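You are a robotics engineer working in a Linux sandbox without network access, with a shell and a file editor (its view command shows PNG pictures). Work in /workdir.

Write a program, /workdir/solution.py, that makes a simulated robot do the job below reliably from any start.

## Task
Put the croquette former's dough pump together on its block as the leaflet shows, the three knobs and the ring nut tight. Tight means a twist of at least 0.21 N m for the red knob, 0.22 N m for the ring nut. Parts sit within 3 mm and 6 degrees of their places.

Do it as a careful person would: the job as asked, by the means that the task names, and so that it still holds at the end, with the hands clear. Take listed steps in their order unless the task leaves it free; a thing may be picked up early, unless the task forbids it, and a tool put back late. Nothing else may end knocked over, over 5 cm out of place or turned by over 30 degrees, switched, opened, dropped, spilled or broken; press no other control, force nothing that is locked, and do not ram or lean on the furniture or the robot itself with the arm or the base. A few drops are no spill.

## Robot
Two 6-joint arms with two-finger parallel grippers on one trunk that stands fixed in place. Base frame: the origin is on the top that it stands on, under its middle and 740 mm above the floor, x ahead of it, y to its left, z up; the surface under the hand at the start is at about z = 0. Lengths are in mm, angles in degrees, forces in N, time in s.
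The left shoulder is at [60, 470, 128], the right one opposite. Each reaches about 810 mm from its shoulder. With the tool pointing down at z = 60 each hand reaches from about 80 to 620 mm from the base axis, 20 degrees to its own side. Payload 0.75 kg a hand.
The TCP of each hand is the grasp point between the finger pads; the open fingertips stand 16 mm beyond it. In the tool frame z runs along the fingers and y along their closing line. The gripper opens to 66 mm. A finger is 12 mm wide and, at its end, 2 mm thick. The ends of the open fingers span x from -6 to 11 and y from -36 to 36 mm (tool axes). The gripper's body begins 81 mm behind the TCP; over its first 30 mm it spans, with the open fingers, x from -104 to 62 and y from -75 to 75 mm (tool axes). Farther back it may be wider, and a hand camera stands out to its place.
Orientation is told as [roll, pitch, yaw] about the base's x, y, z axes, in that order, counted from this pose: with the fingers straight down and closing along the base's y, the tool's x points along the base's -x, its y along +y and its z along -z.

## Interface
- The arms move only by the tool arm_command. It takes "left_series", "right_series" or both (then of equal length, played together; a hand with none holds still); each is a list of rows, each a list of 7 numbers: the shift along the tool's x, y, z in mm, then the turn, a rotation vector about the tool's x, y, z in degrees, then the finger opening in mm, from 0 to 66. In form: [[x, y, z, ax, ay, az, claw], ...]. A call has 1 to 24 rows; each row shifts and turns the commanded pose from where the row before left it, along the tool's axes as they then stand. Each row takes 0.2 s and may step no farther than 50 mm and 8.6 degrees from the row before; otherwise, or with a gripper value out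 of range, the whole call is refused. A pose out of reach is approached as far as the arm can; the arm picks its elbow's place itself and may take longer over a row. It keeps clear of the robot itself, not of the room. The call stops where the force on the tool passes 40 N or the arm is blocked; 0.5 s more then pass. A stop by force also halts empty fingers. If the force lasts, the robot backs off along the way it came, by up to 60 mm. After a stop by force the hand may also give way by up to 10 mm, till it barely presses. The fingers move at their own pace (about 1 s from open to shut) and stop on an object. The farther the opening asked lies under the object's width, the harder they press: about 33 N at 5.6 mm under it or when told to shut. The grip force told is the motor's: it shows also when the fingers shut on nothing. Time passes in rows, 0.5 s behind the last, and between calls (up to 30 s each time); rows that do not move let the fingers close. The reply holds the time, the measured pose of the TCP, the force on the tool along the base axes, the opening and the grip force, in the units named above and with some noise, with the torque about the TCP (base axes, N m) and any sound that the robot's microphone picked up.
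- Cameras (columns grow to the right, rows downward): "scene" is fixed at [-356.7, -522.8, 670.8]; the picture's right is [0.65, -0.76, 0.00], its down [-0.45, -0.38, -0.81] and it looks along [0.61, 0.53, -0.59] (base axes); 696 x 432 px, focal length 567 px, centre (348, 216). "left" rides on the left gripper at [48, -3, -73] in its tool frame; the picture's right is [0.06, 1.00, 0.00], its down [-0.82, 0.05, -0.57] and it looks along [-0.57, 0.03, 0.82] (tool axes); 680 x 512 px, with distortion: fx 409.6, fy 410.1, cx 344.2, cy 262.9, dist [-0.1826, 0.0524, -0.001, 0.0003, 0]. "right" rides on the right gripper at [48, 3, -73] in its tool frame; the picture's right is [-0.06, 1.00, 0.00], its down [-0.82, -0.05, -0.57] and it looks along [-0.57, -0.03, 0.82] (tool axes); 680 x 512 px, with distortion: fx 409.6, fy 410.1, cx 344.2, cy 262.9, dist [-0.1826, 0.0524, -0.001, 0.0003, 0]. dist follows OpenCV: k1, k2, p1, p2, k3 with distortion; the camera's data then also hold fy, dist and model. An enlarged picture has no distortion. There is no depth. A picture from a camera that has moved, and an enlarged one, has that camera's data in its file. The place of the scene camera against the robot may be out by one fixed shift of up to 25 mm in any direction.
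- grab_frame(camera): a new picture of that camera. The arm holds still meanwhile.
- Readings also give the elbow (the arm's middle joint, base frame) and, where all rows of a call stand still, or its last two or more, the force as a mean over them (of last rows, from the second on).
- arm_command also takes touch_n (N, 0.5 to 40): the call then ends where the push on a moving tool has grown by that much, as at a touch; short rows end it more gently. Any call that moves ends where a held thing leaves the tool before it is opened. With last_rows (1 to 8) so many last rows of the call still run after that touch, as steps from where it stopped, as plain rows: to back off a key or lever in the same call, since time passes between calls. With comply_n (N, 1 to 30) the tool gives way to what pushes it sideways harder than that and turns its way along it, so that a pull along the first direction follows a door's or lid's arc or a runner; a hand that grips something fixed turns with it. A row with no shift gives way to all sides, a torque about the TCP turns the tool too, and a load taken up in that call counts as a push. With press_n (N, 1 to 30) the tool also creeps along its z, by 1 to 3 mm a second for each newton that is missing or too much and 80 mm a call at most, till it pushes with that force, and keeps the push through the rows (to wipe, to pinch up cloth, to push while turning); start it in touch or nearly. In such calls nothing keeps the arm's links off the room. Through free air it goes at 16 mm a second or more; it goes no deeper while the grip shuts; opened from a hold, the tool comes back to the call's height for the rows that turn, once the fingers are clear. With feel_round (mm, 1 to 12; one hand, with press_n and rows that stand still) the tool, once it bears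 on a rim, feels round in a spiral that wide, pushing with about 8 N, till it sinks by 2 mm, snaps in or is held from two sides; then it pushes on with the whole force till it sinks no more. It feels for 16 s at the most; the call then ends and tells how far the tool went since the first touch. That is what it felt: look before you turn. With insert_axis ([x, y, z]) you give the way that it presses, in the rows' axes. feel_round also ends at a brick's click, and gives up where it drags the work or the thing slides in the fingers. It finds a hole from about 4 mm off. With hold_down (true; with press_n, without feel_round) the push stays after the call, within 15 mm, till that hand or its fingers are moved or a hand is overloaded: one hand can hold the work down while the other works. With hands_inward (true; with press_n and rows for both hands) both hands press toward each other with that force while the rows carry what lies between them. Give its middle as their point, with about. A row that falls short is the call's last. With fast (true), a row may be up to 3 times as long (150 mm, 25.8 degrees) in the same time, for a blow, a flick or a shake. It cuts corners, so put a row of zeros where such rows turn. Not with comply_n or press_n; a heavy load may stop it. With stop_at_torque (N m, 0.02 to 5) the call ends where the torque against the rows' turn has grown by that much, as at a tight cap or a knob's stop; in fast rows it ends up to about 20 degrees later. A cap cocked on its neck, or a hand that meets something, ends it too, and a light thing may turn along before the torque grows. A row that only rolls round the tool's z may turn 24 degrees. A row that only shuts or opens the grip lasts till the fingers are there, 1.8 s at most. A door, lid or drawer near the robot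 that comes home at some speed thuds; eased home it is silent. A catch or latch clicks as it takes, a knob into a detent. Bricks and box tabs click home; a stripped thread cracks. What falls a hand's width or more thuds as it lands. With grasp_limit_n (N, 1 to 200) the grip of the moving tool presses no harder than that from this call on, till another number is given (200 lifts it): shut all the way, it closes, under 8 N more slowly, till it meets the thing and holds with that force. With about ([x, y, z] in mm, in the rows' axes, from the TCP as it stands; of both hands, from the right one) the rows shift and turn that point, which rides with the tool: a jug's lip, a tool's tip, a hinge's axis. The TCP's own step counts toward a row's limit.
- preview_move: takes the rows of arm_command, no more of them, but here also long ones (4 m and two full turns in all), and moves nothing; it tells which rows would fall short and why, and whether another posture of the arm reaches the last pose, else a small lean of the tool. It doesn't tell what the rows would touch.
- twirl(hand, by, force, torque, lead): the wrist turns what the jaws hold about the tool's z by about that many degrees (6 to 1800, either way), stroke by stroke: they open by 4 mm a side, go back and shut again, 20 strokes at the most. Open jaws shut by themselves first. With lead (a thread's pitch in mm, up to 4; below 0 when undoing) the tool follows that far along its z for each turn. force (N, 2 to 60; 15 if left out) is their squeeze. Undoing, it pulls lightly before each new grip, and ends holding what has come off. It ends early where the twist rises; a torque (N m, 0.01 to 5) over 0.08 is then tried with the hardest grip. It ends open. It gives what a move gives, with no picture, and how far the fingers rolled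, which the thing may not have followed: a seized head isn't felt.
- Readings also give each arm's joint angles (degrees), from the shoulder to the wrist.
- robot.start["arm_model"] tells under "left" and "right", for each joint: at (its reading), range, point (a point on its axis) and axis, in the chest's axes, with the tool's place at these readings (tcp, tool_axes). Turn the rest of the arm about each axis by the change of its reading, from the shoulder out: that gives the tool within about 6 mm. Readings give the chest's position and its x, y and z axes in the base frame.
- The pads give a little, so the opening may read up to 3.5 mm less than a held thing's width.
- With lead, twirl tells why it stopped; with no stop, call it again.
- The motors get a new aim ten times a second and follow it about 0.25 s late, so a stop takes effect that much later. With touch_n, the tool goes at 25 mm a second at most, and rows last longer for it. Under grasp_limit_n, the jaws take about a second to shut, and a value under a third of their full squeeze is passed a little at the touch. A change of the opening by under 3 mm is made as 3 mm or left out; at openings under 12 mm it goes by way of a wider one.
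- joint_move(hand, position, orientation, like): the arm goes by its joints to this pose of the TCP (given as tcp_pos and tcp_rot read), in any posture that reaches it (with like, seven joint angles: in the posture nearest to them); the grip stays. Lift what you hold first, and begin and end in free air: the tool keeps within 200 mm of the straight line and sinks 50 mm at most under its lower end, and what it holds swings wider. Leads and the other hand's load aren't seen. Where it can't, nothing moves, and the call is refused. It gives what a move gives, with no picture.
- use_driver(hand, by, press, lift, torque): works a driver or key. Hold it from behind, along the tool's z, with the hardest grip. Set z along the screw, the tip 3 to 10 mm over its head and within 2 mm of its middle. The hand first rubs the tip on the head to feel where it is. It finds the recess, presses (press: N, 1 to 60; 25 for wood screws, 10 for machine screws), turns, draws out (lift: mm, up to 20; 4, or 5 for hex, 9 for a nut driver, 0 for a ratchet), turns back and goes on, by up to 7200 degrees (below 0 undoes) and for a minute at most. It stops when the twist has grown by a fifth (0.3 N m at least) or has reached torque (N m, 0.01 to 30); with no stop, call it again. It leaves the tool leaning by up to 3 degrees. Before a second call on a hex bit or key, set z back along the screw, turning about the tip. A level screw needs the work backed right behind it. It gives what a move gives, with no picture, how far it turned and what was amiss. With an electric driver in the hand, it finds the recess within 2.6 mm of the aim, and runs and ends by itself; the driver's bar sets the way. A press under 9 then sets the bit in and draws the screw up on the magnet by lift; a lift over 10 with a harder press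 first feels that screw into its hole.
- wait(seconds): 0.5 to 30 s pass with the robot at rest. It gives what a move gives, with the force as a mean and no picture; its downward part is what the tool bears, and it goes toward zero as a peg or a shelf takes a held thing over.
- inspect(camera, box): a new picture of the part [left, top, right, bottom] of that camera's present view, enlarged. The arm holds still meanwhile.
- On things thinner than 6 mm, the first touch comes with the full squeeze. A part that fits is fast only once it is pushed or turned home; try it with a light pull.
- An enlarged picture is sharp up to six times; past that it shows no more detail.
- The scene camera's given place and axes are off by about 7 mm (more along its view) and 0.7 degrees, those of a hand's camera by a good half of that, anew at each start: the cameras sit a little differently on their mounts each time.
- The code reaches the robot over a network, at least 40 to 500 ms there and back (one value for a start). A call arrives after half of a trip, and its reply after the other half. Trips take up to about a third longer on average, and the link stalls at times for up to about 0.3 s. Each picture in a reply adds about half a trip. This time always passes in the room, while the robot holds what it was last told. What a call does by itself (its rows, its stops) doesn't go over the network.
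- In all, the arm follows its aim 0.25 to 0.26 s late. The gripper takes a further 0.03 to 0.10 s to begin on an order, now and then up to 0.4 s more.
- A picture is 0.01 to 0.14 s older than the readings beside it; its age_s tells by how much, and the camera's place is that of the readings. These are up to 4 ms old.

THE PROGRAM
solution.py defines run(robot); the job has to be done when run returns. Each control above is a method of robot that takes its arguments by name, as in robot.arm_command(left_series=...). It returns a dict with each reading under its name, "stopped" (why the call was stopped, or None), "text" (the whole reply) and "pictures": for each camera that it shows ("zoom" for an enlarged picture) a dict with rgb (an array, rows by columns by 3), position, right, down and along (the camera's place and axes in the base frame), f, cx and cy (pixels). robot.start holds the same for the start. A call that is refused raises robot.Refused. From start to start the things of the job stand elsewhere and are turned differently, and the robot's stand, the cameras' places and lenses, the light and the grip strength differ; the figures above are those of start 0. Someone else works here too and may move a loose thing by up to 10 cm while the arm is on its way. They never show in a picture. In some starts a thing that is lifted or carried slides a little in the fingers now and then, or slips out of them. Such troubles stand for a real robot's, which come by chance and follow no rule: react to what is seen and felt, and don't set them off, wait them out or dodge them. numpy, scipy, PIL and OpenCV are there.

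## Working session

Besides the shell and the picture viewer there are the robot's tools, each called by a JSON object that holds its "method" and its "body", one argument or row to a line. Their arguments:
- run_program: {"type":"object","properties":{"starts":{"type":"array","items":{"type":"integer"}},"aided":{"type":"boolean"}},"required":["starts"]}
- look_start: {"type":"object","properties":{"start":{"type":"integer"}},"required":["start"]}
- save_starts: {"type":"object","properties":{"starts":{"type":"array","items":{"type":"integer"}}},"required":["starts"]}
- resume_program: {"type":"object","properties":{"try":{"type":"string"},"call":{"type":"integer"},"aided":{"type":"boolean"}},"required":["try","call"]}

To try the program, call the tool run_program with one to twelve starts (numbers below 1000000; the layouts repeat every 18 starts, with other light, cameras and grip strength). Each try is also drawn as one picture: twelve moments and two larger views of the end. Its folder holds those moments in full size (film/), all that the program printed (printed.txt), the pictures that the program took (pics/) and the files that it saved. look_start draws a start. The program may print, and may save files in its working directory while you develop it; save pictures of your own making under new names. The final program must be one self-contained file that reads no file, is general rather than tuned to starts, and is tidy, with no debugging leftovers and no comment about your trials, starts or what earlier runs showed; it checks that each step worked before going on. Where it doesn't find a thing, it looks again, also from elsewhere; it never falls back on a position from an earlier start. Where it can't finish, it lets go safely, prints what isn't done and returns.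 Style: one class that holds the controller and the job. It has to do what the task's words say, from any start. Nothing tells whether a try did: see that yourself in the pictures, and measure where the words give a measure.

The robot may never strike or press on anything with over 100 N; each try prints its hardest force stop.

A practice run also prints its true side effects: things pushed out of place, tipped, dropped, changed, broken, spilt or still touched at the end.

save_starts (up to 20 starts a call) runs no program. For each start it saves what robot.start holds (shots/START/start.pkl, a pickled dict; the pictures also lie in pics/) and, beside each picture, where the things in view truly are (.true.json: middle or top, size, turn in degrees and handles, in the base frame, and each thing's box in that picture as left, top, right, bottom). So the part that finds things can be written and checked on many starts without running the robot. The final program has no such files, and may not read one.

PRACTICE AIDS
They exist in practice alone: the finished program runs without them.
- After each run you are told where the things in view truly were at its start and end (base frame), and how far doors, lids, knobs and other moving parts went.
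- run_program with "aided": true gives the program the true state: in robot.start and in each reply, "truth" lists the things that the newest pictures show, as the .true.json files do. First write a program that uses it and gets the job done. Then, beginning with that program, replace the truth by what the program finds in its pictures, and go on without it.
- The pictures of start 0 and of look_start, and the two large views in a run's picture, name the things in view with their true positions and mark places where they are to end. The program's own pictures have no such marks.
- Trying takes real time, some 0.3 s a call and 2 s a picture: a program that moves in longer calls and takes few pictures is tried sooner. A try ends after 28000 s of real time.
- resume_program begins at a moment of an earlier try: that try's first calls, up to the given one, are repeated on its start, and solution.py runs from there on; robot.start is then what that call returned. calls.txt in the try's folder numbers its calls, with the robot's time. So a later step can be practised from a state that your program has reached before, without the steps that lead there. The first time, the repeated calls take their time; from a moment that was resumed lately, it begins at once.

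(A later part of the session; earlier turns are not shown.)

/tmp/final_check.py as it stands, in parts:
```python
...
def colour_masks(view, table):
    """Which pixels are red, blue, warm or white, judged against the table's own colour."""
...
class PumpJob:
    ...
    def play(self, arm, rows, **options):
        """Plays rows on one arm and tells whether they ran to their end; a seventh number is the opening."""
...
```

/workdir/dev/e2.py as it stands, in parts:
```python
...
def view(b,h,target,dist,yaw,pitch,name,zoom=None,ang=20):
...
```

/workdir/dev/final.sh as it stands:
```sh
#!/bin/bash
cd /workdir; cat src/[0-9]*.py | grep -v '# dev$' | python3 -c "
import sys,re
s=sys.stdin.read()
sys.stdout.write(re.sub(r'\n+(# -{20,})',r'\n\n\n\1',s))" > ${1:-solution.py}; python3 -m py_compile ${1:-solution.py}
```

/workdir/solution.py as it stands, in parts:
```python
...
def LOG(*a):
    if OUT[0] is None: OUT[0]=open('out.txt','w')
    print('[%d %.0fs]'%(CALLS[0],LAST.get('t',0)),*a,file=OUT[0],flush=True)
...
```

```bash
sed -n 860,1320p /tmp/final_check.py
```

```text
WIDEST = 66.0
STILL = np.zeros(6)
STEEPEST = 56                       # how far a hand leans at the most
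PRESS = 3.0                         # how far the command goes past a seat, so that the soft arm bears on it
BEARING = 6.0                       # the upward force from which on a hand counts as resting on something
STROKE = (-163, 145)                # the wrist's roll between which a screwing stroke runs
MARGINS = (0.21, 0.21, 0.18, 0.15)  # twist beyond tight that covers the wrist's friction, stroke by stroke
DETOUR = 4.5                        # how much awkwardness a stop on the table has to save
PATIENCE = 8                        # setbacks that one step may have

# Where the left hand looks from (position, yaw, pitch); the right one mirrors it.
SURVEY = (((190, 210, 340), 50, 30), ((410, 280, 340), -30, 0), ((270, 400, 340), -120, 30),
          ((330, 130, 340), -175, 30))
SECOND_SURVEY = (((200, 220, 320), -178, 15), ((440, 220, 320), -178, 30), ((160, 270, 320), 20, 30),
                 ((480, 270, 320), 120, 30))


class Setback(Exception):
    """A step did not work; it may be tried again."""


def new_place(frame, rise, keyed=False, step=None, index=None, hole=None):
    """Where a part is let go, coming down from rise above; keyed if its turn matters there."""
    return SimpleNamespace(frame=frame, rise=rise, keyed=keyed, step=step, index=index, hole=hole, arm=None)


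class PumpJob:
    """The controller of both arms and the job that they do."""

    def __init__(self, robot):
        self.robot = robot
        self.arms = [self.new_arm(name, side) for name, side in (('left', 1), ('right', -1))]
        self.take_readings(robot.start)
        for arm in self.arms:
            arm.command = self.resting_command(arm, arm.angles)
        self.block, self.leaflet = None, None
        self.sightings, self.parts, self.missed = [], [], []

    # ------------------------------------------------------------ readings and moves

    def new_arm(self, name, side):
        """What is known of an arm: its model, its calibration, and the state of its hand."""
        start = self.robot.start
        picture = start['pictures'][name]
        mount = inv(read_pose(start, name)) @ picture_pose(picture)
        return SimpleNamespace(name=name, side=side, chain=arm_chain(start, name), given_mount=mount,
                               mount=mount, distortion=np.array(picture['dist'], float), offsets=np.zeros(6),
                               friction=np.ones(6), opening=WIDEST, held=None, parked=False)

    @staticmethod
    def set_angles(arm, reading, rough):
        """The joints' readings are coarse, so they are refined by the pose read for the tool."""
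        fine = solve_angles(arm.chain, reading, rough)
        arm.angles = rough if fine is None or np.abs(fine - rough).max() > 2 else fine
        arm.tool = forward(arm.chain, arm.angles + arm.offsets)[0]
        arm.roll = arm.chain.clockwise * arm.angles[5]

    def take_readings(self, reply):
        for arm in self.arms:
            self.set_angles(arm, read_pose(reply, arm.name), np.array(reply[f'{arm.name}_joint angles'])[JOINTS])
            arm.width = reply[f'{arm.name}_gripper_width']
            arm.force = np.array(reply[f'{arm.name}_force'])
            arm.twist = reply[f'{arm.name}_wrist_torque'][2]

    @staticmethod
    def resting_command(arm, angles):
        """The command that holds the arm at these angles without leaning on its joints' friction."""
        return angles + sag_and_play(arm.chain, angles)[0]

    @staticmethod
    def rows_to(arm, aim):
        """The rows that take the arm's command on to these joint angles."""
        change = inv(forward(arm.chain, arm.command)[0]) @ forward(arm.chain, aim)[0]
        count = int(max(norm(change[:3, 3]) / 47, norm(turn_of(change)) / 8.1)) + 1
        aims = [forward(arm.chain, between)[0] for between in np.linspace(arm.command, aim, count + 1)]
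        arm.command = aim
        return rows_through(aims)

    def play(self, arm, rows, **options):
        """Plays rows on one arm and tells whether they ran to their end; a seventh number is the opening."""
        series = [[*map(float, row), float(arm.opening)][:7] for row in rows]
        arm.opening, arm.parked = series[-1][6], False
        for first in range(0, len(series), 24):
            reply = self.robot.arm_command(**{f'{arm.name}_series': series[first:first + 24]}, **options)
            self.take_readings(reply)
            cut_short = bool(reply['stopped']) or 'out of reach' in reply['text']
            if cut_short:
                arm.command = self.resting_command(arm, arm.angles)
                break
        if arm.held and arm.width < arm.held.kind.width - 7:
            part, arm.held = arm.held, None
            part.frame = arm.tool @ part.grip
            self.forget(part, 'slipped out of the fingers')
        return not cut_short

    @staticmethod
    def poses_through(arm, goals, stride):
        return [tool for leg in zip((arm.tool, *goals), goals) for tool in sweep(arm.chain, *leg, stride)]

    @staticmethod
    def joint_path(arm, poses, margin=2):
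        """The joint readings at which the tool passes these poses, or None if it can't."""
        path, angles = [], arm.angles + arm.offsets
        low, high = arm.chain.limits.T + arm.offsets + [[margin], [-margin]]
        low, high = np.minimum(low, angles - 0.5), np.maximum(high, angles + 0.5)
        for tool in poses:
            angles = solve_angles(arm.chain, tool, angles)
            if angles is None or (angles < low).any() or (angles > high).any():
                return None
            path.append(angles - arm.offsets)
        return path

    def can_reach(self, arm, *goals):
        return self.joint_path(arm, self.poses_through(arm, goals, 60)) is not None

    def rows_along(self, arm, path):
        """Rows that lead the joints along a path against their sag and friction, and each joint's last way."""
        rows, passed, way = [], arm.angles, np.zeros(6)
        for angles in path:
            moving = np.abs(angles - passed) > 0.04
            way = np.where(moving, np.sign(angles - passed), way)
            passed = np.where(moving, angles, passed)
            sag, play = sag_and_play(arm.chain, passed)
            rows += self.rows_to(arm, passed + sag + way * play * arm.friction)
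        return rows, way

    def move(self, arm, *goals, stride=40.0, free=True, **options):
        """Moves the tool through the goals; free means that it is to touch nothing."""
        path = self.joint_path(arm, self.poses_through(arm, goals, stride))
        if path is None:
            raise Setback(f'the {arm.name} arm cannot get there')
        rows, way = self.rows_along(arm, path)
        ending = [STILL, *self.rows_to(arm, self.resting_command(arm, path[-1]))] if free else [STILL]
        arrived = self.play(arm, rows + ending, **options)
        if free:
            miss = arm.tool[:3, 3] - goals[-1][:3, 3]
            if not arrived or (norm(miss) > 6 and arm.force @ miss > 6 * norm(miss)):
                raise Setback(f'the {arm.name} arm was held up on its way')
            self.learn(arm, arm.angles - path[-1], way, norm(miss) > 6)

    @staticmethod
    def learn(arm, miss, way, far_off):
        """Puts what the joints missed their goal by down to their sag and, if it is little, their friction."""
        if far_off:
            arm.command = arm.command + 0.85 * miss
        else:
            arm.command = arm.command + 0.3 * miss * np.abs(way)
            play = np.maximum(sag_and_play(arm.chain, arm.angles)[1], 0.4)
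            arm.friction = np.clip(arm.friction - 0.08 * miss * way / play, 0.6, 1.4)

    def settle(self, arm, goal, point=(0, 0, FINGERTIPS), within=0.8):
        """Trims the pose till a point of the tool is close to where the goal has it, or comes to bear."""
        for slack in within + 0.15 * np.arange(7):
            miss = (apply(goal, point) - apply(arm.tool, point)) * (1, 1, 0.4)
            if max(norm(miss), norm(step_between(goal, arm.tool)[3:])) < slack:
                return
            if arm.force[2] > BEARING and miss[2] < 0:
                return
            self.move(arm, goal, stride=10)

    def ease(self, arm):
        """The rows that take the push off whatever the hand bears on."""
        return self.rows_to(arm, self.resting_command(arm, arm.angles))

    def set_fingers(self, arm, opening, **options):
        self.play(arm, [*self.ease(arm), (*STILL, min(WIDEST, opening))], **options)

    def roll(self, arm, angle, pause=0, **options):
        """Rolls the hand clockwise, seen from above; tells whether it got all the way."""
        count = int(abs(angle) / 23.9) + 1
        arm.command = arm.command + (0, 0, 0, 0, 0, arm.chain.clockwise * angle)
        arrived = self.play(arm, [(0, 0, 0, 0, 0, angle / count)] * count + [STILL] * pause, **options)
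        return arrived

    # ------------------------------------------------------------ looking

    def look(self, arm):
        """A fresh picture from a hand, with what is needed to measure in it."""
        picture = self.robot.grab_frame(camera=arm.name)['pictures'][arm.name]
        self.set_angles(arm, picture_pose(picture) @ inv(arm.given_mount), arm.angles)
        image = cv2.GaussianBlur(np.sqrt(picture['rgb'].astype(np.float32)), (0, 0), 0.7)
        grain = max(0.03, 0.7 * np.median(norm(image[:170, 2:] - image[:170, :-2], axis=2)))
        view = SimpleNamespace(arm=arm, angles=arm.angles, image=image, grain=grain, camera=arm.mount,
                               focal=np.array([picture['f'], picture['fy']]), distortion=arm.distortion,
                               centre=np.array([picture['cx'], picture['cy']]) - 0.5)
        fingers = [project(view, finger_shadow(arm.width, side)) for side in (-1, 1)]
        view.free = without(np.pad(np.ones(np.array(image.shape[:2]) - 8, np.float32), 4), fingers, 7)
        view.camera = arm.tool @ arm.mount
        return view

    @staticmethod
    def aimed_at(arm, point, distance, yaw, pitch=0.0, slant=20.0):
        """A tool pose whose camera has the point in sight, that many degrees off the fingers' direction."""
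        tool = hand_pose((0, 0, 0), yaw, pitch)
        sight = turn((0, -slant, 0)) @ (0, 0, distance)
        return within_reach(arm.chain, pose(point - apply(tool, arm.mount[:3, 3] + sight), tool[:3, :3]), 25)

    def sight_block(self, view):
        """Looks for the bare block in a view and, if it shows, calibrates with it."""
        if self.block is None:
            area, yaws = ((150, 450), (-200, 200)), range(-180, 180, 5)
        else:
            area = self.block[:2, 3:] + (-50, 50)
            yaws = yaw_of(self.block) + np.array([-8, -4, 0, 4, 8])
        starts = search_level(view, BLOCK, BLOCK_Z, area, yaws)[:2]
        fits = [fit_shape(view, BLOCK, start, (30, 30, 30, 6, 6, 6), (14, 10, 7, 5, 3, 2, 2))
                for start in starts]
        fit = max(fits, key=lambda fit: fit.count)
        if fit.support < 0.6 or fit.count < 150:
            return False
        spread = 4 * inv(fit.information + 1e-6 * np.eye(6)) + np.diag([0.4] * 3 + [0.08] * 3) ** 2
        self.sightings.append(SimpleNamespace(arm=view.arm, angles=view.angles, block=inv(view.camera) @ fit.frame,
                                              weight=inv(np.linalg.cholesky(spread))))
        self.calibrate(fit.frame if self.block is None else self.block)
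        return True

    def calibrate(self, block):
        """Finds the joint offsets, camera mounts and block pose that explain all sightings best."""
        doubt = np.tile([2.0] * 6 + [4.0] * 3 + [0.4] * 3, 2)

        def misfit(values):
            self.block = upright((*values[:2], 0), values[2])
            for arm, own in zip(self.arms, values[3:].reshape(2, 12)):
                arm.offsets, arm.mount = own[:6], nudged(arm.given_mount, own[6:])
            return np.r_[values[3:] / doubt, *(
                seen.weight @ step_between(self.block, self.camera_at(seen.arm, seen.angles) @ seen.block)
                for seen in self.sightings)]

        known = [np.r_[arm.offsets, step_between(arm.given_mount, arm.mount)] for arm in self.arms]
        best = least_squares(misfit, np.r_[block[:2, 3], yaw_of(block), *known], x_scale='jac', ftol=1e-3)
        misfit(best.x)
        for arm in self.arms:
            arm.tool = forward(arm.chain, arm.angles + arm.offsets)[0]

    @staticmethod
    def camera_at(arm, angles):
        return forward(arm.chain, angles + arm.offsets)[0] @ arm.mount

    @staticmethod
    def lookouts(arm, table):
        return [within_reach(arm.chain, hand_pose((x, y * arm.side, z), yaw * arm.side, pitch))
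                for (x, y, z), yaw, pitch in table]

    def views_from(self, arm, tools):
        """Pictures from those of the poses that the arm gets to, taken as they are asked for."""
        for tool in tools:
            if self.can_reach(arm, tool):
                self.make_room(arm)
                arm.opening = WIDEST
                try:
                    self.travel(arm, tool)
                except Setback as setback:
                    print(f'A look is left out: {setback}.')
                    continue
                yield self.look(arm)

    def find_block(self):
        """Looks over the middle of the table, where both hands reach, till the block shows."""
        for arm, (x, y) in product(self.arms[::-1], ((280, 20), (280, -110), (280, 150), (390, 20), (190, 20))):
            point = np.array([x, -y * arm.side, 30.0])
            tool = self.aimed_at(arm, point, 340, bearing_of(arm.chain, point), -20, 22)
            if any(map(self.sight_block, self.views_from(arm, [tool]))):
                return
        raise Setback('the pump block was not found')

    def gauge_arm(self, arm):
        """Looks at the block from several sides."""
        for turned, pitch, distance in ((-70, 0, 230), (-35, -35, 290), (0, 0, 170), (25, -15, 240), (65, 0, 220)):
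            centre = apply(self.block, (0, 20 * arm.side, 30))
            yaw = bearing_of(arm.chain, centre) + turned * arm.side
            for view in self.views_from(arm, [self.aimed_at(arm, centre, distance, yaw, pitch)]):
                self.sight_block(view)

    # ------------------------------------------------------------ what stands where

    def survey(self):
        """Calibrates both arms and finds the block, the leaflet and the parts."""
        self.find_block()
        views = []
        for arm in self.arms[::-1]:
            self.gauge_arm(arm)
            views += self.views_from(arm, self.lookouts(arm, SURVEY))
        for view in views:
            view.camera = self.camera_at(view.arm, view.angles)
            self.sight_block(view)
        for view in views:
            view.camera = self.camera_at(view.arm, view.angles)
        self.leaflet = find_leaflet(views)
        self.note_parts(views)
        for arm, tool in ((arm, tool) for arm in self.arms for tool in self.lookouts(arm, SECOND_SURVEY)):
            if any(map(self.lacking, ON_TABLE)):
                self.note_parts(self.views_from(arm, [tool]))

    def table_view(self, view):
        """The view cut down to the table, without the leaflet and what is known, with its colours and edges."""
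        hidden = outlines_of(view, BLOCK, self.block)
        hidden += [outline for part in self.parts if part.kind is not HOLDER or not self.lacking(SHAFT)
                   for outline in outlines_of(view, part.kind.shape, part.frame)]
        if self.leaflet is not None:
            paper = leaflet_face(np.linspace(-215, 215, 12), [[0], [130], [270]])
            hidden.append(hull(project(view, apply(self.leaflet, np.r_[paper, [(195, -215, 0), (195, 215, 0)]]))))
        free = without(view.free * area_mask(view, WORK_AREA), hidden, 3)
        field = np.dstack([edge_field(view.image, 2 * view.grain, 0.8) * free[..., None], free])
        return SimpleNamespace(**{**vars(view), 'free': free, 'field': field, 'colours': colour_masks(view, free)})

    def spot(self, views):
        """The parts that the views may show on the table, each with a certainty that is over 1 if it is sure."""
        astray = {part.kind.name: part for part in self.missed if self.lacking(part.kind)}
        for kind in (kind for kind in ON_TABLE if kind.colour):
            if kind.rests and kind.name in astray:
                yield from spot_fallen(views, kind)
            else:
                yield from (found for view in views for found in spot_standing(view, kind))
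        for view in views if self.lacking(COVER) else ():
            yield from spot_cover(view)
        for holder in self.loose(HOLDER) if SHAFT.name in astray else ():
            yield from spot_shafts(views, holder.frame, astray[SHAFT.name].frame[:3, 3])

    def times_in_vain(self, part):
        """How often a hand has come for a part that seemed to lie like this."""
        return sum(same_spot(part, other) and abs(tilt_of(part.frame) - tilt_of(other.frame)) < 15
                   for other in self.missed if other.kind is part.kind and other.origin is None)

    def note_parts(self, views):
        """Adds what the views show of the parts whose whereabouts are not known, the surest first."""
        found = [(certainty * 0.85 ** self.times_in_vain(part), part)
                 for certainty, part in self.spot([self.table_view(view) for view in views])]
        seen = list(self.parts)
        for certainty, part in sorted(found, key=lambda entry: -entry[0]):
            if certainty < 1 or any(same_spot(part, other) for other in seen):
                continue
            seen.append(part)
            if self.lacking(part.kind):
                self.parts.append(part)
                if part.kind is HOLDER:
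                    self.parts += [new_part(SHAFT, part.frame @ pose(hole), hole) for hole in HOLDER_HOLES]

    def lacking(self, kind):
        return sum(part.kind is kind for part in self.parts) < kind.count

    def loose(self, kind):
        return [part for part in self.parts if part.kind is kind and part.home is None]

    def forget(self, part, reason):
        """Strikes a part off that is not where it should be, along with what stands in it."""
        self.parts = [other for other in self.parts
                      if other is not part and (part.kind is not HOLDER or other.hole is None)]
        self.missed.append(part)
        raise Setback(f'the {part.kind.name} {reason}')

    def search(self, kind):
        """Looks for a part: from three sides round where it was last known, then all over the table."""
        rounds = [(arm, [tool]) for table in (SURVEY, SECOND_SURVEY) for arm in self.arms
                  for tool in self.lookouts(arm, table)]
        for part in [part for part in self.missed if part.kind is kind][-1:]:
            point = part.frame[:3, 3] * (1, 1, 0)
            arm = self.arms[int(point[1] < self.block[1, 3])]
            rounds.insert(0, (arm, [self.aimed_at(arm, point, 270, bearing_of(arm.chain, point) + turned, slant=28)
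                                    for turned in (-80, 0, 80)]))
        for arm, tools in rounds:
            if self.lacking(kind):
                clear = [tool for tool in tools if self.strain(arm, tool, WIDEST, self.obstacles()) < np.inf]
                self.note_parts(self.views_from(arm, clear))

    def obstacles(self, but=None):
        """Points on everything that a hand has to keep clear of."""
        points = [apply(self.block, BLOCK.rims[::3, :3])]
        points += lathe((48, 20), (48, 45), *((25, z) for z in range(60, 400, 30)))
        for arm in self.arms:
            points += lathe((100, 15), (80, 50), (80, 90), (60, 130), centre=arm.chain.shoulder[:2])
        if self.leaflet is not None:
            points.append(apply(self.leaflet, leaflet_face(np.linspace(-214, 214, 30), np.c_[0:271:15])))
            points.append(apply(self.leaflet, [(x, y, 0) for x in range(0, 200, 15) for y in (-214, 214)]))
        points += [apply(part.frame, part.kind.shape.rims[::4, :3]) for part in self.parts if part is not but]
        return np.vstack(points)

    # ------------------------------------------------------------ planning

    def routes(self, arm, start, goal, load):
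        """Ways from start to goal over everything on the table: straight first, then by open space."""
        level = 14 + max(STUD_Z, *(part.frame[2, 3] + part.kind.shape.height for part in self.parts
                                   if part is not load))

        def raised(tool):
            lowest = apply(tool, (0, 0, FINGERTIPS))[2]
            if load:
                lowest = min(lowest, underside(load.kind, tool @ load.grip))
            return within_reach(arm.chain, lifted(tool, max(0, level - lowest)), 3)

        first, last = raised(start), raised(goal)
        open_space = -45 * arm.side, 360, max(first[2, 3], last[2, 3]) + 10
        middle = [from_polar(arm.chain, np.r_[open_space, to_polar(arm.chain, end)[3:]]) for end in (first, last)]
        for way in ([first, last], [first, *middle, last]):
            way = [tool for before, tool in zip([start, *way], way) if norm(step_between(before, tool)) > 1]
            yield [*way[:-1], goal] if way and norm(step_between(way[-1], goal)) <= 1 else [*way, goal]

    def route(self, arm, goal, load, before=()):
        """Of the ways that the arm can go on after these poses, the one with more room round it."""
        points, opening = self.obstacles(load), load.kind.width if load else arm.opening

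        def room(way):
            least = 10.0
            for tool in (tool for leg in zip(way, way[1:-1]) for tool in sweep(arm.chain, *leg, 40)):
                least = min(least, hand_clearance(tool, opening, points))
                if load:
                    least = min(least, load_clearance(load.kind.shape, tool @ load.grip, points))
            return least

        return max(self.routes(arm, [arm.tool, *before][-1], goal, load),
                   key=lambda way: (self.can_reach(arm, *before, *way), room(way)))

    def travel(self, arm, goal):
        """Moves the hand and its load to a goal, over whatever is known to stand on the table."""
        self.move(arm, *(self.route(arm, goal, arm.held) if self.parts else [goal]))

    def make_room(self, arm):
        """Takes the other arm out of this one's way."""
        for other in self.arms:
            if other is not arm:
                self.park(other)

    def park(self, arm):
        if not arm.parked:
            self.travel(arm, hand_pose((260, 390 * arm.side, 200), -20 * arm.side))
            arm.parked = True

    def passable(self, arm, goals):
        """Whether the arm can pass through these poses, by its model and by the robot's own word."""
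        poses = self.poses_through(arm, goals, 60)
        path = self.joint_path(arm, poses, margin=4)
        if path is None:
            return False
        ends = {int(np.argmin([norm(step_between(goal, tool)) for tool in poses])) for goal in goals}
        chosen = sorted(ends | {*np.linspace(0, len(path) - 1, 24 - len(ends)).round().astype(int)})
        aims = [arm.command, *(self.resting_command(arm, path[i]) for i in chosen)]
        aims = [forward(arm.chain, angles)[0] for angles in aims]
        rows = [[*map(float, row), float(arm.opening)] for row in rows_through(aims)]
        return 'fall short' not in self.robot.preview_move(**{f'{arm.name}_series': rows})['text']

    @staticmethod
    def strain(arm, tool, opening, points, rise=0.0):
        """How awkward a pose is for an arm; infinite if it is out of reach or too tight."""
        spare = np.minimum(spare_reach(arm.chain, tool), spare_reach(arm.chain, lifted(tool, rise)))
        twist = abs(to_polar(arm.chain, tool)[3])
        if spare.min() < 3 or twist > 160 or not wrist_is_easy(arm.chain, tool):
            return np.inf
        room = hand_clearance(tool, opening, points)
        if room < 0.5:
            return np.inf
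        shortfall = np.maximum(0, 1 - np.r_[spare, room] / (42, 22, 14))
        return (twist / 70) ** 2 + shortfall ** 2 @ (10, 6, 8)

    def grasps(self, part, points):
        """Every arm, yaw and pitch with which a part can be taken, and how awkward that is."""
        kind, pitches = part.kind, sorted(range(-STEEPEST, STEEPEST + 1, 7), key=abs)
        opening, rise = min(WIDEST, kind.width + 16), 0 if part.hole is None else 20
        for pitch, arm, yaw in product(pitches, self.arms, grasp_yaws(part)):
            strain = self.strain(arm, grasp_pose(kind, part.frame, yaw, pitch), opening, points, rise)
            tried = sum(before.arm is arm and abs(wrap(before.yaw - yaw)) <= 30 and abs(before.pitch - pitch) <= 7
                        for before in part.tried)
```

```bash
sed -n 1320,1770p /tmp/final_check.py
```

```text
                        for before in part.tried)
            if np.isfinite(strain):
                yield arm, yaw, pitch, strain + (pitch / 15.5) ** 2 + 2 * tried

    def options(self, part, places):
        """Every way to take a part to one of the places.

        A part that is screwed on needs an upright hand. One that is laid on its side is laid across
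        the arm's reach, where the wrist can lean both ways to stand it up.
        """
        kind, points = part.kind, self.obstacles(part)

        @lru_cache(None)
        def putting(side, index, yaw, pitch):
            place = places[index]
            if abs(pitch) > (0 if kind.pitch and place.step else STEEPEST):
                return np.inf
            tool = grasp_pose(kind, spun(place.frame, yaw), yaw, pitch)
            return self.strain(self.arms[side < 0], tool, kind.width + 8, points, place.rise) + (pitch / 15.5) ** 2

        for (arm, yaw, pitch, taking), (index, place) in product(self.grasps(part, points), enumerate(places)):
            end_pitch = wrap(pitch - lean_of(part.frame, yaw) + lean_of(place.frame, 0))
            if place.keyed:
                ends = np.arange(0, 360, kind.period) + yaw + round(yaw_of(place.frame) - yaw_of(part.frame))
            elif is_tipped(place.frame):
                ends = bearing_of(arm.chain, place.frame[:3, 3]) + np.array([-90, 90])
            else:
                ends = np.arange(0, 360, 15)
            cost, end = min((putting(arm.side, index, end, end_pitch), end) for end in wrap(ends))
            if np.isfinite(cost):
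                yield SimpleNamespace(cost=taking + cost, arm=arm, part=part, place=place, yaw=yaw, pitch=pitch,
                                      end_yaw=end, end_pitch=end_pitch)

    def choose(self, options):
        """The easiest option that the arm can really go through."""
        for option in sorted(options, key=lambda option: option.cost)[:120]:
            arm, part, kind = option.arm, option.part, option.part.kind
            self.make_room(arm)
            grasp = grasp_pose(kind, part.frame, option.yaw, option.pitch)
            put = grasp_pose(kind, option.place.frame, option.end_yaw, option.end_pitch)
            part.grip = inv(grasp) @ part.frame
            way = [*self.route(arm, self.hover_over(arm, kind, grasp), None), grasp]
            if self.passable(arm, [*way, *self.route(arm, put, part, way)]):
                return option
        return None

    def upright_strain(self, arm, kind, frame, opening, points):
        """The strain of the easiest way to hold a part at a pose with the fingers straight down."""
        tools = (grasp_pose(kind, frame, yaw, 0) for yaw in range(-180, 180, 30))
        return min(self.strain(arm, tool, opening, points) for tool in tools)

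    def free_spots(self, arm, kind, points):
        """Clear spots on the table where an arm takes a part with ease, those toward the other arm first."""
        spots = [upright((x, y * arm.side, 0)) for x in range(120, 481, 40) for y in range(-60, 381, 40)]
        spots.sort(key=lambda spot: norm(spot[:2, 3] - self.arms[arm.side > 0].chain.shoulder[:2]))
        return (spot for spot in spots if norm(points[:, :2] - spot[:2, 3], axis=1).min() > kind.radius + 25
                and self.upright_strain(arm, kind, spot, kind.width + 16, points) < 1.5)

    def relays(self, part, step):
        """Ways to take a part to a spot from where it goes on into the pump, costed for the whole way."""
        kind, points = part.kind, self.obstacles()
        onward, arm = min(((self.upright_strain(arm, kind, place.frame, kind.width + 8, points), arm)
                           for arm in self.arms for place in self.open_places(step)), key=lambda entry: entry[0])
        if is_tipped(part.frame):
            rests = [resting(kind, way * tilt) for tilt in kind.rests for way in (1, -1)
                     if tilt < min(170, tilt_of(part.frame) + 10)]
            spots = [spot for arm in self.arms for spot in self.free_spots(arm, kind, points)]
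            spots = [spot @ rest for spot in spots[::2] for rest in (np.eye(4), *rests)]
        else:
            spots = islice(self.free_spots(arm, kind, points), 4)
        options = list(self.options(part, [new_place(spot, 10) for spot in spots]))
        for option in options:
            option.cost += DETOUR + min(onward, 20) + tilt_of(option.place.frame) / 2
        return options

    def hemmed_in(self, steps):
        """The parts of later steps, each with its step, that the pump will by then keep the hands from."""
        pump = []
        for step in steps:
            for part in self.loose(step.kind) if pump else ():
                if not any(self.grasps(part, np.vstack([self.obstacles(part), *pump]))):
                    yield part, step
            pump += [apply(self.block @ pose((*spot, step.final + 4)), step.kind.shape.rims[::4, :3])
                     for spot in step.spots]

    def plan(self, steps):
        """The next part to move, and how: straight into the pump, unless a stop on the way is far easier."""
        step, parts = steps[0], self.loose(steps[0].kind)
        for part, later in self.hemmed_in(steps):
            option = self.choose(self.relays(part, later))
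            if option:
                return option
        options = [option for part in parts for option in self.options(part, self.open_places(step))]
        if all(option.cost > DETOUR for option in options):
            options += [option for part in parts for option in self.relays(part, step)]
        option = self.choose(options)
        if option is None:
            self.forget(parts[0], 'cannot be got at')
        return option

    @staticmethod
    def hover_over(arm, kind, grasp):
        """The pose behind a grasp from which the camera has a close view of the part."""
        back = max(40.0, (kind.shape.height + 14 - kind.tips) / -grasp[2, 2])
        return within_reach(arm.chain, grasp @ pose((0, 0, -back)), 3)

    # ------------------------------------------------------------ handling a part

    def examine(self, part, view):
        """Measures a loose part in a close view, and strikes it off if it is not there."""
        shape, start = part.kind.showing if part.origin else part.kind.shape, part.frame
        doubt, reaches = (4, 4, 0.6 if is_tipped(start) else 0.2, 0.25, 0.25, 8), (14, 9, 5, 3, 2, 2)
        if part.hole is not None:
            holder = self.loose(HOLDER)[0]
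            self.examine(holder, view)
            shape, start = SHAFT.showing, holder.frame @ pose(part.hole)
            doubt, reaches = (1, 1, 0.5, 0.3, 0.3, 1), (4, 3, 2)
        fit = fit_shape(view, shape, start, doubt, reaches)
        if fit.support < 0.55 and (part.kind is GEAR or part.kind is KNOB):
            for spin in np.arange(1, 4) * part.kind.period / 4:
                turned = fit_shape(view, shape, start @ upright((0, 0, 0), spin), doubt, reaches)
                if turned.support > max(0.55, fit.support):
                    fit = turned
        if fit.support < 0.45:
            self.forget(part, 'is not where it was')
        part.frame = fit.frame

    def pick(self, option):
        """Measures a part from close by, grips it, checks the fingers' opening and lifts it."""
        arm, part, kind = option.arm, option.part, option.part.kind
        part.tried.append(option)
        arm.opening = min(WIDEST, kind.width + 16)
        self.travel(arm, self.hover_over(arm, kind, grasp_pose(kind, part.frame, option.yaw, option.pitch)))
        self.examine(part, self.look(arm))
        grasp = grasp_pose(kind, part.frame, option.yaw, option.pitch)
        self.move(arm, grasp @ pose((0, 0, -3)), stride=12)
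        self.settle(arm, grasp)
        if apply(grasp, FINGER_ENDS)[:, 2].min() < underside(kind, part.frame) + 1 and arm.force[2] < BEARING:
            self.move(arm, lifted(grasp, -PRESS), stride=2, free=False)
        spin = whole(yaw_of(inv(part.frame) @ arm.tool), 0 if is_tipped(part.frame) else kind.period)
        part.frame = part.frame @ upright((0, 0, 0), spin)
        grip = inv(arm.tool) @ part.frame
        self.set_fingers(arm, 0, grasp_limit_n=kind.squeeze)
        if not kind.width - 6 < arm.width < kind.width + 3:
            raise Setback(f'the fingers missed the {kind.name}')
        grip[1, 3] = 0
        if part.origin is None:
            part.origin = new_place(part.frame, 10 if part.hole is None else 21, kind is COVER, hole=part.hole)
        arm.held, part.grip, part.hole = part, grip, None
        self.move(arm, within_reach(arm.chain, lifted(arm.tool, 22), 1), stride=8)

    @staticmethod
    def measure_load(arm, view):
        """Measures how the part sits in the fingers, where it may have slid or swung; True if it is sure."""
        part, close = arm.held, seen_from(view, arm.tool)
        doubt = (1.5, 0.6, 0.3, 0.5, 0.5, 1) if part.kind is SEAL else (1.5, 0.6, 1.0, 0.6, 1.2, 3)

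        def refit(grip, across, slide, swing, spin):
            pads = pose((2.5, 0, FINGERTIPS - part.kind.contact / 2))
            shift = pose((across, 0, 0) - slide * arm.tool[2, :3], turn((0, swing, 0)))
            start = pads @ shift @ inv(pads) @ grip @ upright((0, 0, 0), spin * bool(part.kind.period))
            return fit_shape(close, part.kind.held, start, doubt, (6, 4, 3, 2, 2))

        def merit(fit):
            change = step_between(part.grip, fit.frame)
            return fit.support - 0.012 * norm(change[:3]) - 0.012 * norm(change[3:5])

        fit = fit_shape(close, part.kind.held, part.grip, doubt, (9, 6, 4, 3, 2, 2))
        for changes in (product((-2.5, 0, 2.5), (-3, 0, 3, 6, 9), (0, -9, 9), (0,)),
                        product((0,), (-1.5, 1.5), (0, -4, 4), (-8, -4, 4, 8))):
            if fit.support < 0.68:
                fit = max([fit, *(refit(fit.frame, *change) for change in changes)], key=merit)
        if fit.support > 0.3:
            part.grip = fit.frame
        return fit.support > 0.42

    def block_seen(self, arm, view):
        """The block's pose as this view has it, which takes in what the calibration misses here."""
        hidden = outlines_of(view, arm.held.kind.shape, arm.tool @ arm.held.grip)
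        hidden += [outline for part in self.parts if part.home
                   for outline in outlines_of(view, part.kind.showing, part.frame)]
        free = without(view.free, hidden, 3)
        fit = fit_shape(view, BLOCK, self.block, (1, 1, 0.8, 0.2, 0.2, 0.3), (5, 3, 2, 2), free)
        return fit.frame if fit.support > 0.5 and fit.count > 30 else self.block

    @staticmethod
    def holding_at(arm, place, yaw):
        """The tool pose that has the held part at a place, with the hand turned near to yaw."""
        spin = wrap(yaw - yaw_of(place.frame @ inv(arm.held.grip)))
        return spun(place.frame, whole(spin, arm.held.kind.period * place.keyed)) @ inv(arm.held.grip)

    def line_up(self, arm, place, yaw, aside):
        """Brings the held part just over a place; gives the tool pose that has it seated."""
        seated = self.holding_at(arm, place, yaw)
        for _ in range(3):
            self.settle(arm, lifted(seated, place.rise + 2), arm.held.grip[:3, 3], 2.5)
            view = self.look(arm)
            if not self.measure_load(arm, view) and place.step:
                raise Setback(f'the {arm.held.kind.name} sits badly in the fingers')
            correction = self.block_seen(arm, view) @ inv(self.block) if place.step else np.eye(4)
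            seated = correction @ self.holding_at(arm, place, yaw) @ pose((*aside, 0))
            miss = step_between(lifted(seated, place.rise) @ arm.held.grip, arm.tool @ arm.held.grip)
            if norm(miss[:2]) < 3 and norm(miss[3:]) < 3:
                break
        self.settle(arm, lifted(seated, place.rise - 1), arm.held.grip[:3, 3], 0.7)
        return seated

    def lower(self, arm, seated, rise):
        """Lowers the held part in stages, so as not to lean on it if it catches; True if it goes home."""
        foot = arm.held.grip[:3, 3]
        for height in (*np.linspace(rise, 1, int(rise / 10) + 2)[1:], -PRESS):
            self.move(arm, lifted(seated, height), stride=3, free=False)
            to_go = apply(arm.tool, foot)[2] - apply(seated, foot)[2]
            if to_go > max(6, height + 5) and arm.force[2] > 3:
                return False
            if to_go < 4 and arm.force[2] > BEARING:
                break
        return True

    def put(self, arm, place, yaw):
        """Seats the held part at a place, aiming a little aside each time that it catches."""
        seated = self.holding_at(arm, place, yaw)
        self.travel(arm, lifted(seated, place.rise + 6))
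        for aside in ((0, 0), (0, 0), (1, 0), (-1, 0), (0, 1), (0, -1)):
            seated = self.line_up(arm, place, yaw, aside)
            if self.lower(arm, seated, place.rise) or (place.step is None and place.hole is None):
                return seated
            self.move(arm, lifted(seated, place.rise + 4), stride=8)
        raise Setback(f'the {arm.held.kind.name} does not go into its place')

    def let_go(self, arm, kind):
        """Opens the fingers and lifts them clear of the part."""
        part, arm.held = arm.held, None
        if part:
            part.frame = arm.tool @ part.grip
        self.set_fingers(arm, kind.width + 10)
        clear = max(32, kind.shape.height - kind.tips + 12)
        self.move(arm, within_reach(arm.chain, lifted(arm.tool, clear), 3), stride=15)

    def set_down(self, arm, place, yaw):
        """Stands the held part on the table, or in the shaft block."""
        part = arm.held
        self.put(arm, place, yaw)
        self.let_go(arm, part.kind)
        part.frame, part.hole, part.origin = levelled(part.frame, place.frame), place.hole, None

    def height_in_pump(self, arm, part, place):
        """Looks at a part that was let go at a place; gives its foot's height over where it is to end."""
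        kind, step, view = part.kind, place.step, self.look(arm)
        final = lifted(place.frame, step.final - step.release)
        if kind is SEAL:
            if colour_share(view, kind, final) < 0.1:
                self.forget(part, 'is not in its place')
            part.frame = final
            return 0.0
        turns = (0,) if kind.period in (0, 360) else np.arange(0, kind.period, 15)
        starts = [lifted(final, height) @ upright((0, 0, 0), spin)
                  for height in np.arange(0, step.entry - step.final + 4, 4) for spin in turns]
        fit = max((fit_shape(view, kind.showing, start, (1.5, 1.5, 2, 1, 1, 6), (8, 5, 3, 2)) for start in starts),
                  key=lambda fit: fit.support * min(1.0, fit.count / 40) - 0.005 * fit.frame[2, 3])
        if fit.support < 0.45:
            self.forget(part, 'is not in its place')
        part.frame = fit.frame
        if norm(fit.frame[:2, 3] - final[:2, 3]) > 3 or tilt_of(fit.frame) > 5:
            return np.inf
        return fit.frame[2, 3] - final[2, 3]

    # ------------------------------------------------------------ screwing

    def start_thread(self, arm, seated):
        """Turns the held part about its own axis, bearing on it, so that its thread takes."""
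        part = arm.held
        part.turned = min(150, STROKE[1] - arm.roll)
        turning = [lifted(seated, -PRESS) @ part.grip @ upright((0, 0, 0), -spin) @ inv(part.grip)
                   for spin in np.linspace(0, part.turned, 7)[1:]]
        self.move(arm, *turning, free=False)

    @staticmethod
    def screwing_pose(arm, part):
        """The tool pose, turned as the hand is now, that grips a part as far down as it has run."""
        step = part.home.step
        height = max(step.final, step.release - part.kind.pitch * part.turned / 360)
        return grasp_pose(part.kind, pose((*part.home.frame[:2, 3], height)), yaw_of(arm.tool), 0)

    def regrip(self, arm, part, squeeze, within):
        """Opens, turns the wrist back by whole lobes of a knob and grips again, on the part's axis."""
        if arm.opening == 0:
            self.set_fingers(arm, part.kind.width + 10)
        self.settle(arm, self.screwing_pose(arm, part), within=2.0)
        self.roll(arm, -60 * np.floor((arm.roll - STROKE[0]) / 60))
        self.settle(arm, self.screwing_pose(arm, part), within=within)
        self.set_fingers(arm, 0, grasp_limit_n=squeeze)
        if not part.kind.width - 6 < arm.width < part.kind.width + 4:
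            raise Setback(f'the fingers missed the {part.kind.name}')

    def screw(self, arm, part, angle, **options):
        """Rolls the gripped part on and counts how far it went; False if the stroke was cut short."""
        before = arm.roll
        arrived = self.roll(arm, angle, **options)
        part.turned += arm.roll - before
        return arrived

    def tighten(self, arm, part, twist):
        """Turns on in small steps with the full grip; True once the wrist bears that twist."""
        self.regrip(arm, part, FULL_GRIP, 1.0)
        under_load = 0
        while arm.roll < STROKE[1] and under_load < 12:
            self.screw(arm, part, 3.5 if arm.twist > 0.16 else 10, pause=2)
            under_load += arm.twist > 0.22
            if arm.twist > twist:
                return True
        return False

    def run_down(self, arm, part):
        """Screws a part down in quick strokes, and slowly near its seat; True if it gets tight."""
        near_seat, tight = 360 * part.kind.turns - 45, part.kind.tight
        for _ in range(part.kind.turns + 4):
            if part.turned > near_seat - 20:
                break
            self.regrip(arm, part, 11, 1.6)
            angle = min(near_seat - part.turned, STROKE[1] - arm.roll)
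            ran_freely = self.screw(arm, part, angle, stop_at_torque=0.12)
            if not ran_freely and self.tighten(arm, part, tight + MARGINS[0]):
                return True
        return any(self.tighten(arm, part, tight + margin) for margin in MARGINS)

    def screw_home(self, part):
        """Screws a started part down and tight, and checks that it has come down all the way."""
        kind, place, arm = part.kind, part.home, part.home.arm
        self.make_room(arm)
        arm.opening = kind.width + 10
        grasp = self.screwing_pose(arm, part)
        if norm(grasp[:2, 3] - arm.tool[:2, 3]) > 4:
            self.travel(arm, lifted(grasp, 32))
        self.move(arm, grasp, stride=12)
        tight = self.run_down(arm, part)
        self.let_go(arm, kind)
        height = self.height_in_pump(arm, part, place)
        part.done = tight and height < 3
        if not part.done:
            part.turned = 360 * (place.step.release - place.step.final - height) / kind.pitch
            if part.turned < 360:
                part.home = None
            raise Setback(f'the {kind.name} did not screw down')

    # ------------------------------------------------------------ the job

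    def open_places(self, step):
        """The places of a step that have no part yet."""
        fitted = [part for part in self.parts if part.kind is step.kind and part.home]
        meshing = step.kind is GEAR and bool(fitted)
        yaw = GEAR.period / 2 - yaw_of(inv(self.block) @ fitted[0].frame) if meshing else 0
        return [new_place(self.block @ upright((*spot, step.release), yaw), step.entry - step.release + 5,
                          meshing or step.kind is COVER, step, index)
                for index, spot in enumerate(step.spots) if all(part.home.index != index for part in fitted)]

    def fit_part(self, steps):
        """Takes one part to its place in the pump, or on its way there, and checks that it sits."""
        step, kind = steps[0], steps[0].kind
        if not self.loose(kind):
            for sought in (HOLDER, SHAFT) if kind is SHAFT else (kind,):
                self.search(sought)
            if not self.loose(kind):
                raise Setback(f'no {kind.name} was found')
        option = self.plan(steps)
        arm, part, place = option.arm, option.part, option.place
        self.pick(option)
        if place.step is None:
            self.set_down(arm, place, option.end_yaw)
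            return
        seated = self.put(arm, place, option.end_yaw)
        if kind.pitch:
            self.start_thread(arm, seated)
        self.let_go(arm, kind)
        allowed = 3.5 + (step.release - step.final if kind.pitch else 0)
        if self.height_in_pump(arm, part, place) > allowed:
            raise Setback(f'the {kind.name} does not sit right')
        part.home, part.done, place.arm = place, not kind.pitch, arm

    def put_back(self, arm):
        """Takes the held part back to where it stood; if that fails, it is let down where it is."""
        part = arm.held
        try:
            self.set_down(arm, part.origin, part.tried[-1].yaw)
        except Setback:
            if not arm.held:
                raise
            height = underside(part.kind, arm.tool @ part.grip)
            self.move(arm, lifted(arm.tool, -height), stride=8, free=False, touch_n=8)
            self.let_go(arm, part.kind)
            self.forget(part, 'could not be put back')

    def free_hands(self):
        """Puts back what a hand holds, and opens fingers that are shut."""
        for arm in self.arms:
            if arm.held:
                self.put_back(arm)
            elif arm.opening == 0:
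                self.set_fingers(arm, arm.width + 12)

    def unfinished(self, step):
        """How many parts of a step are not yet in place and tight."""
        return len(step.spots) - sum(part.done for part in self.parts if part.kind is step.kind)

    def do_step(self, steps):
        """Does the first of the steps that remain."""
        step, setbacks = steps[0], 0
        for _ in range(6 * len(step.spots) + 2 * PATIENCE):
            started = [part for part in self.parts if part.home and not part.done]
            try:
                self.free_hands()
                if started:
                    self.screw_home(started[0])
                else:
                    self.fit_part(steps)
            except Setback as setback:
                print(f'Setback: {setback}.')
                setbacks += 1
            if not self.unfinished(step):
                return
            if setbacks > PATIENCE:
                break
        raise Setback(f'the {step.kind.name} could not be fitted')

    def stand_back(self):
        """Leaves both hands empty and clear of the work."""
        for action in (self.free_hands, *(partial(self.park, arm) for arm in self.arms)):
            try:
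                action()
            except (Setback, self.robot.Refused) as trouble:
                print(f'Could not stand back: {trouble}.')

    def work(self):
        """Does the whole job as far as it can be done, and says what is left."""
        try:
            self.survey()
            for number in range(len(STEPS)):
                self.do_step(STEPS[number:])
        except (Setback, self.robot.Refused) as trouble:
            print(f'Stopped: {trouble}.')
        finally:
            self.stand_back()
        left = [f'{self.unfinished(step)} x {step.kind.name}' for step in STEPS if self.unfinished(step)]
        print(f'Not done: {", ".join(left)}.' if left else 'The pump is put together.')


def run(robot):
    PumpJob(robot).work()
```

```bash
cd /workdir && grep -n -B3 -A3 "return share\|return arrived" src/*.py | cut -c1-190
```

```text
src/45_find.py-32-    outline = 1 - without(np.ones_like(view.free), outlines_of(view, kind.shape, frame), 0)
src/45_find.py-33-    share = (colour_masks(view, view.free)[kind.colour] * outline).sum() / (outline.sum() + 1)
src/45_find.py-34-    LOG('colour share', kind.name, share)  # dev
src/45_find.py:35:    return share
src/45_find.py-36-
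src/45_find.py-37-
src/45_find.py-38-def overlap(first, second):
--
src/60_arm.py-154-        T0, q0 = arm.tool, arm.roll  # dev
src/60_arm.py-155-        arrived = self.play(arm, [(0, 0, 0, 0, 0, angle / count)] * count + [STILL] * pause, **options)
src/60_arm.py-156-        LOG('roll %.0f did %.1f q6 %.0f' % (angle, arm.roll - q0, arm.roll), 'shift', arm.tool[:3, 3] - T0[:3, 3], 'M', arm.twist, 'F', arm.force, 'w', arm.width)  # dev
src/60_arm.py:157:        return arrived
src/60_arm.py-158-
src/60_arm.py-159-    # ------------------------------------------------------------ looking
src/60_arm.py-160-
--
src/70_hand.py-209-        before = arm.roll
src/70_hand.py-210-        arrived = self.roll(arm, angle, **options)
src/70_hand.py-211-        part.turned += arm.roll - before
src/70_hand.py:212:        return arrived
src/70_hand.py-213-
src/70_hand.py-214-    def tighten(self, arm, part, twist):
src/70_hand.py-215-        """Turns on in small steps with the full grip; True once the wrist bears that twist."""
```

```bash
cd /workdir && cp -r src src_v26 && python3 - <<'E'
import re
p='src/45_find.py'; s=open(p).read()
s=s.replace("""    share = (colour_masks(view, view.free)[kind.colour] * outline).sum() / (outline.sum() + 1)
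    LOG('colour share', kind.name, share)  # dev
    return share
""","""    return (colour_masks(view, view.free)[kind.colour] * outline).sum() / (outline.sum() + 1)
""")
open(p,'w').write(s)
p='src/60_arm.py'; L=open(p).read().split('\n')
i=[k for k,l in enumerate(L) if l.strip().startswith('arrived = self.play(arm, [(0, 0, 0, 0, 0, angle / count)]')][0]
assert 'T0, q0' in L[i-1] and 'LOG' in L[i+1] and L[i+2].strip()=='return arrived'
L[i-1:i+3]=[L[i].replace('arrived = ','return ')]
open(p,'w').write('\n'.join(L))
E
bash dev/final.sh && diff /tmp/final_check.py solution.py; grep -n "LOG\|DRAW\|truth\|open(\|# dev\|pickle\|imwrite" solution.py; md5sum solution.py; cp solution.py /workdir/dev/solution_final_v1.py
```

```text
546,547c546
<     share = (colour_masks(view, view.free)[kind.colour] * outline).sum() / (outline.sum() + 1)
<     return share
---
>     return (colour_masks(view, view.free)[kind.colour] * outline).sum() / (outline.sum() + 1)
1032,1033c1031
<         arrived = self.play(arm, [(0, 0, 0, 0, 0, angle / count)] * count + [STILL] * pause, **options)
<         return arrived
---
>         return self.play(arm, [(0, 0, 0, 0, 0, angle / count)] * count + [STILL] * pause, **options)
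27a6d5e012584db489cd7d6d3bfe4e41  solution.py
```

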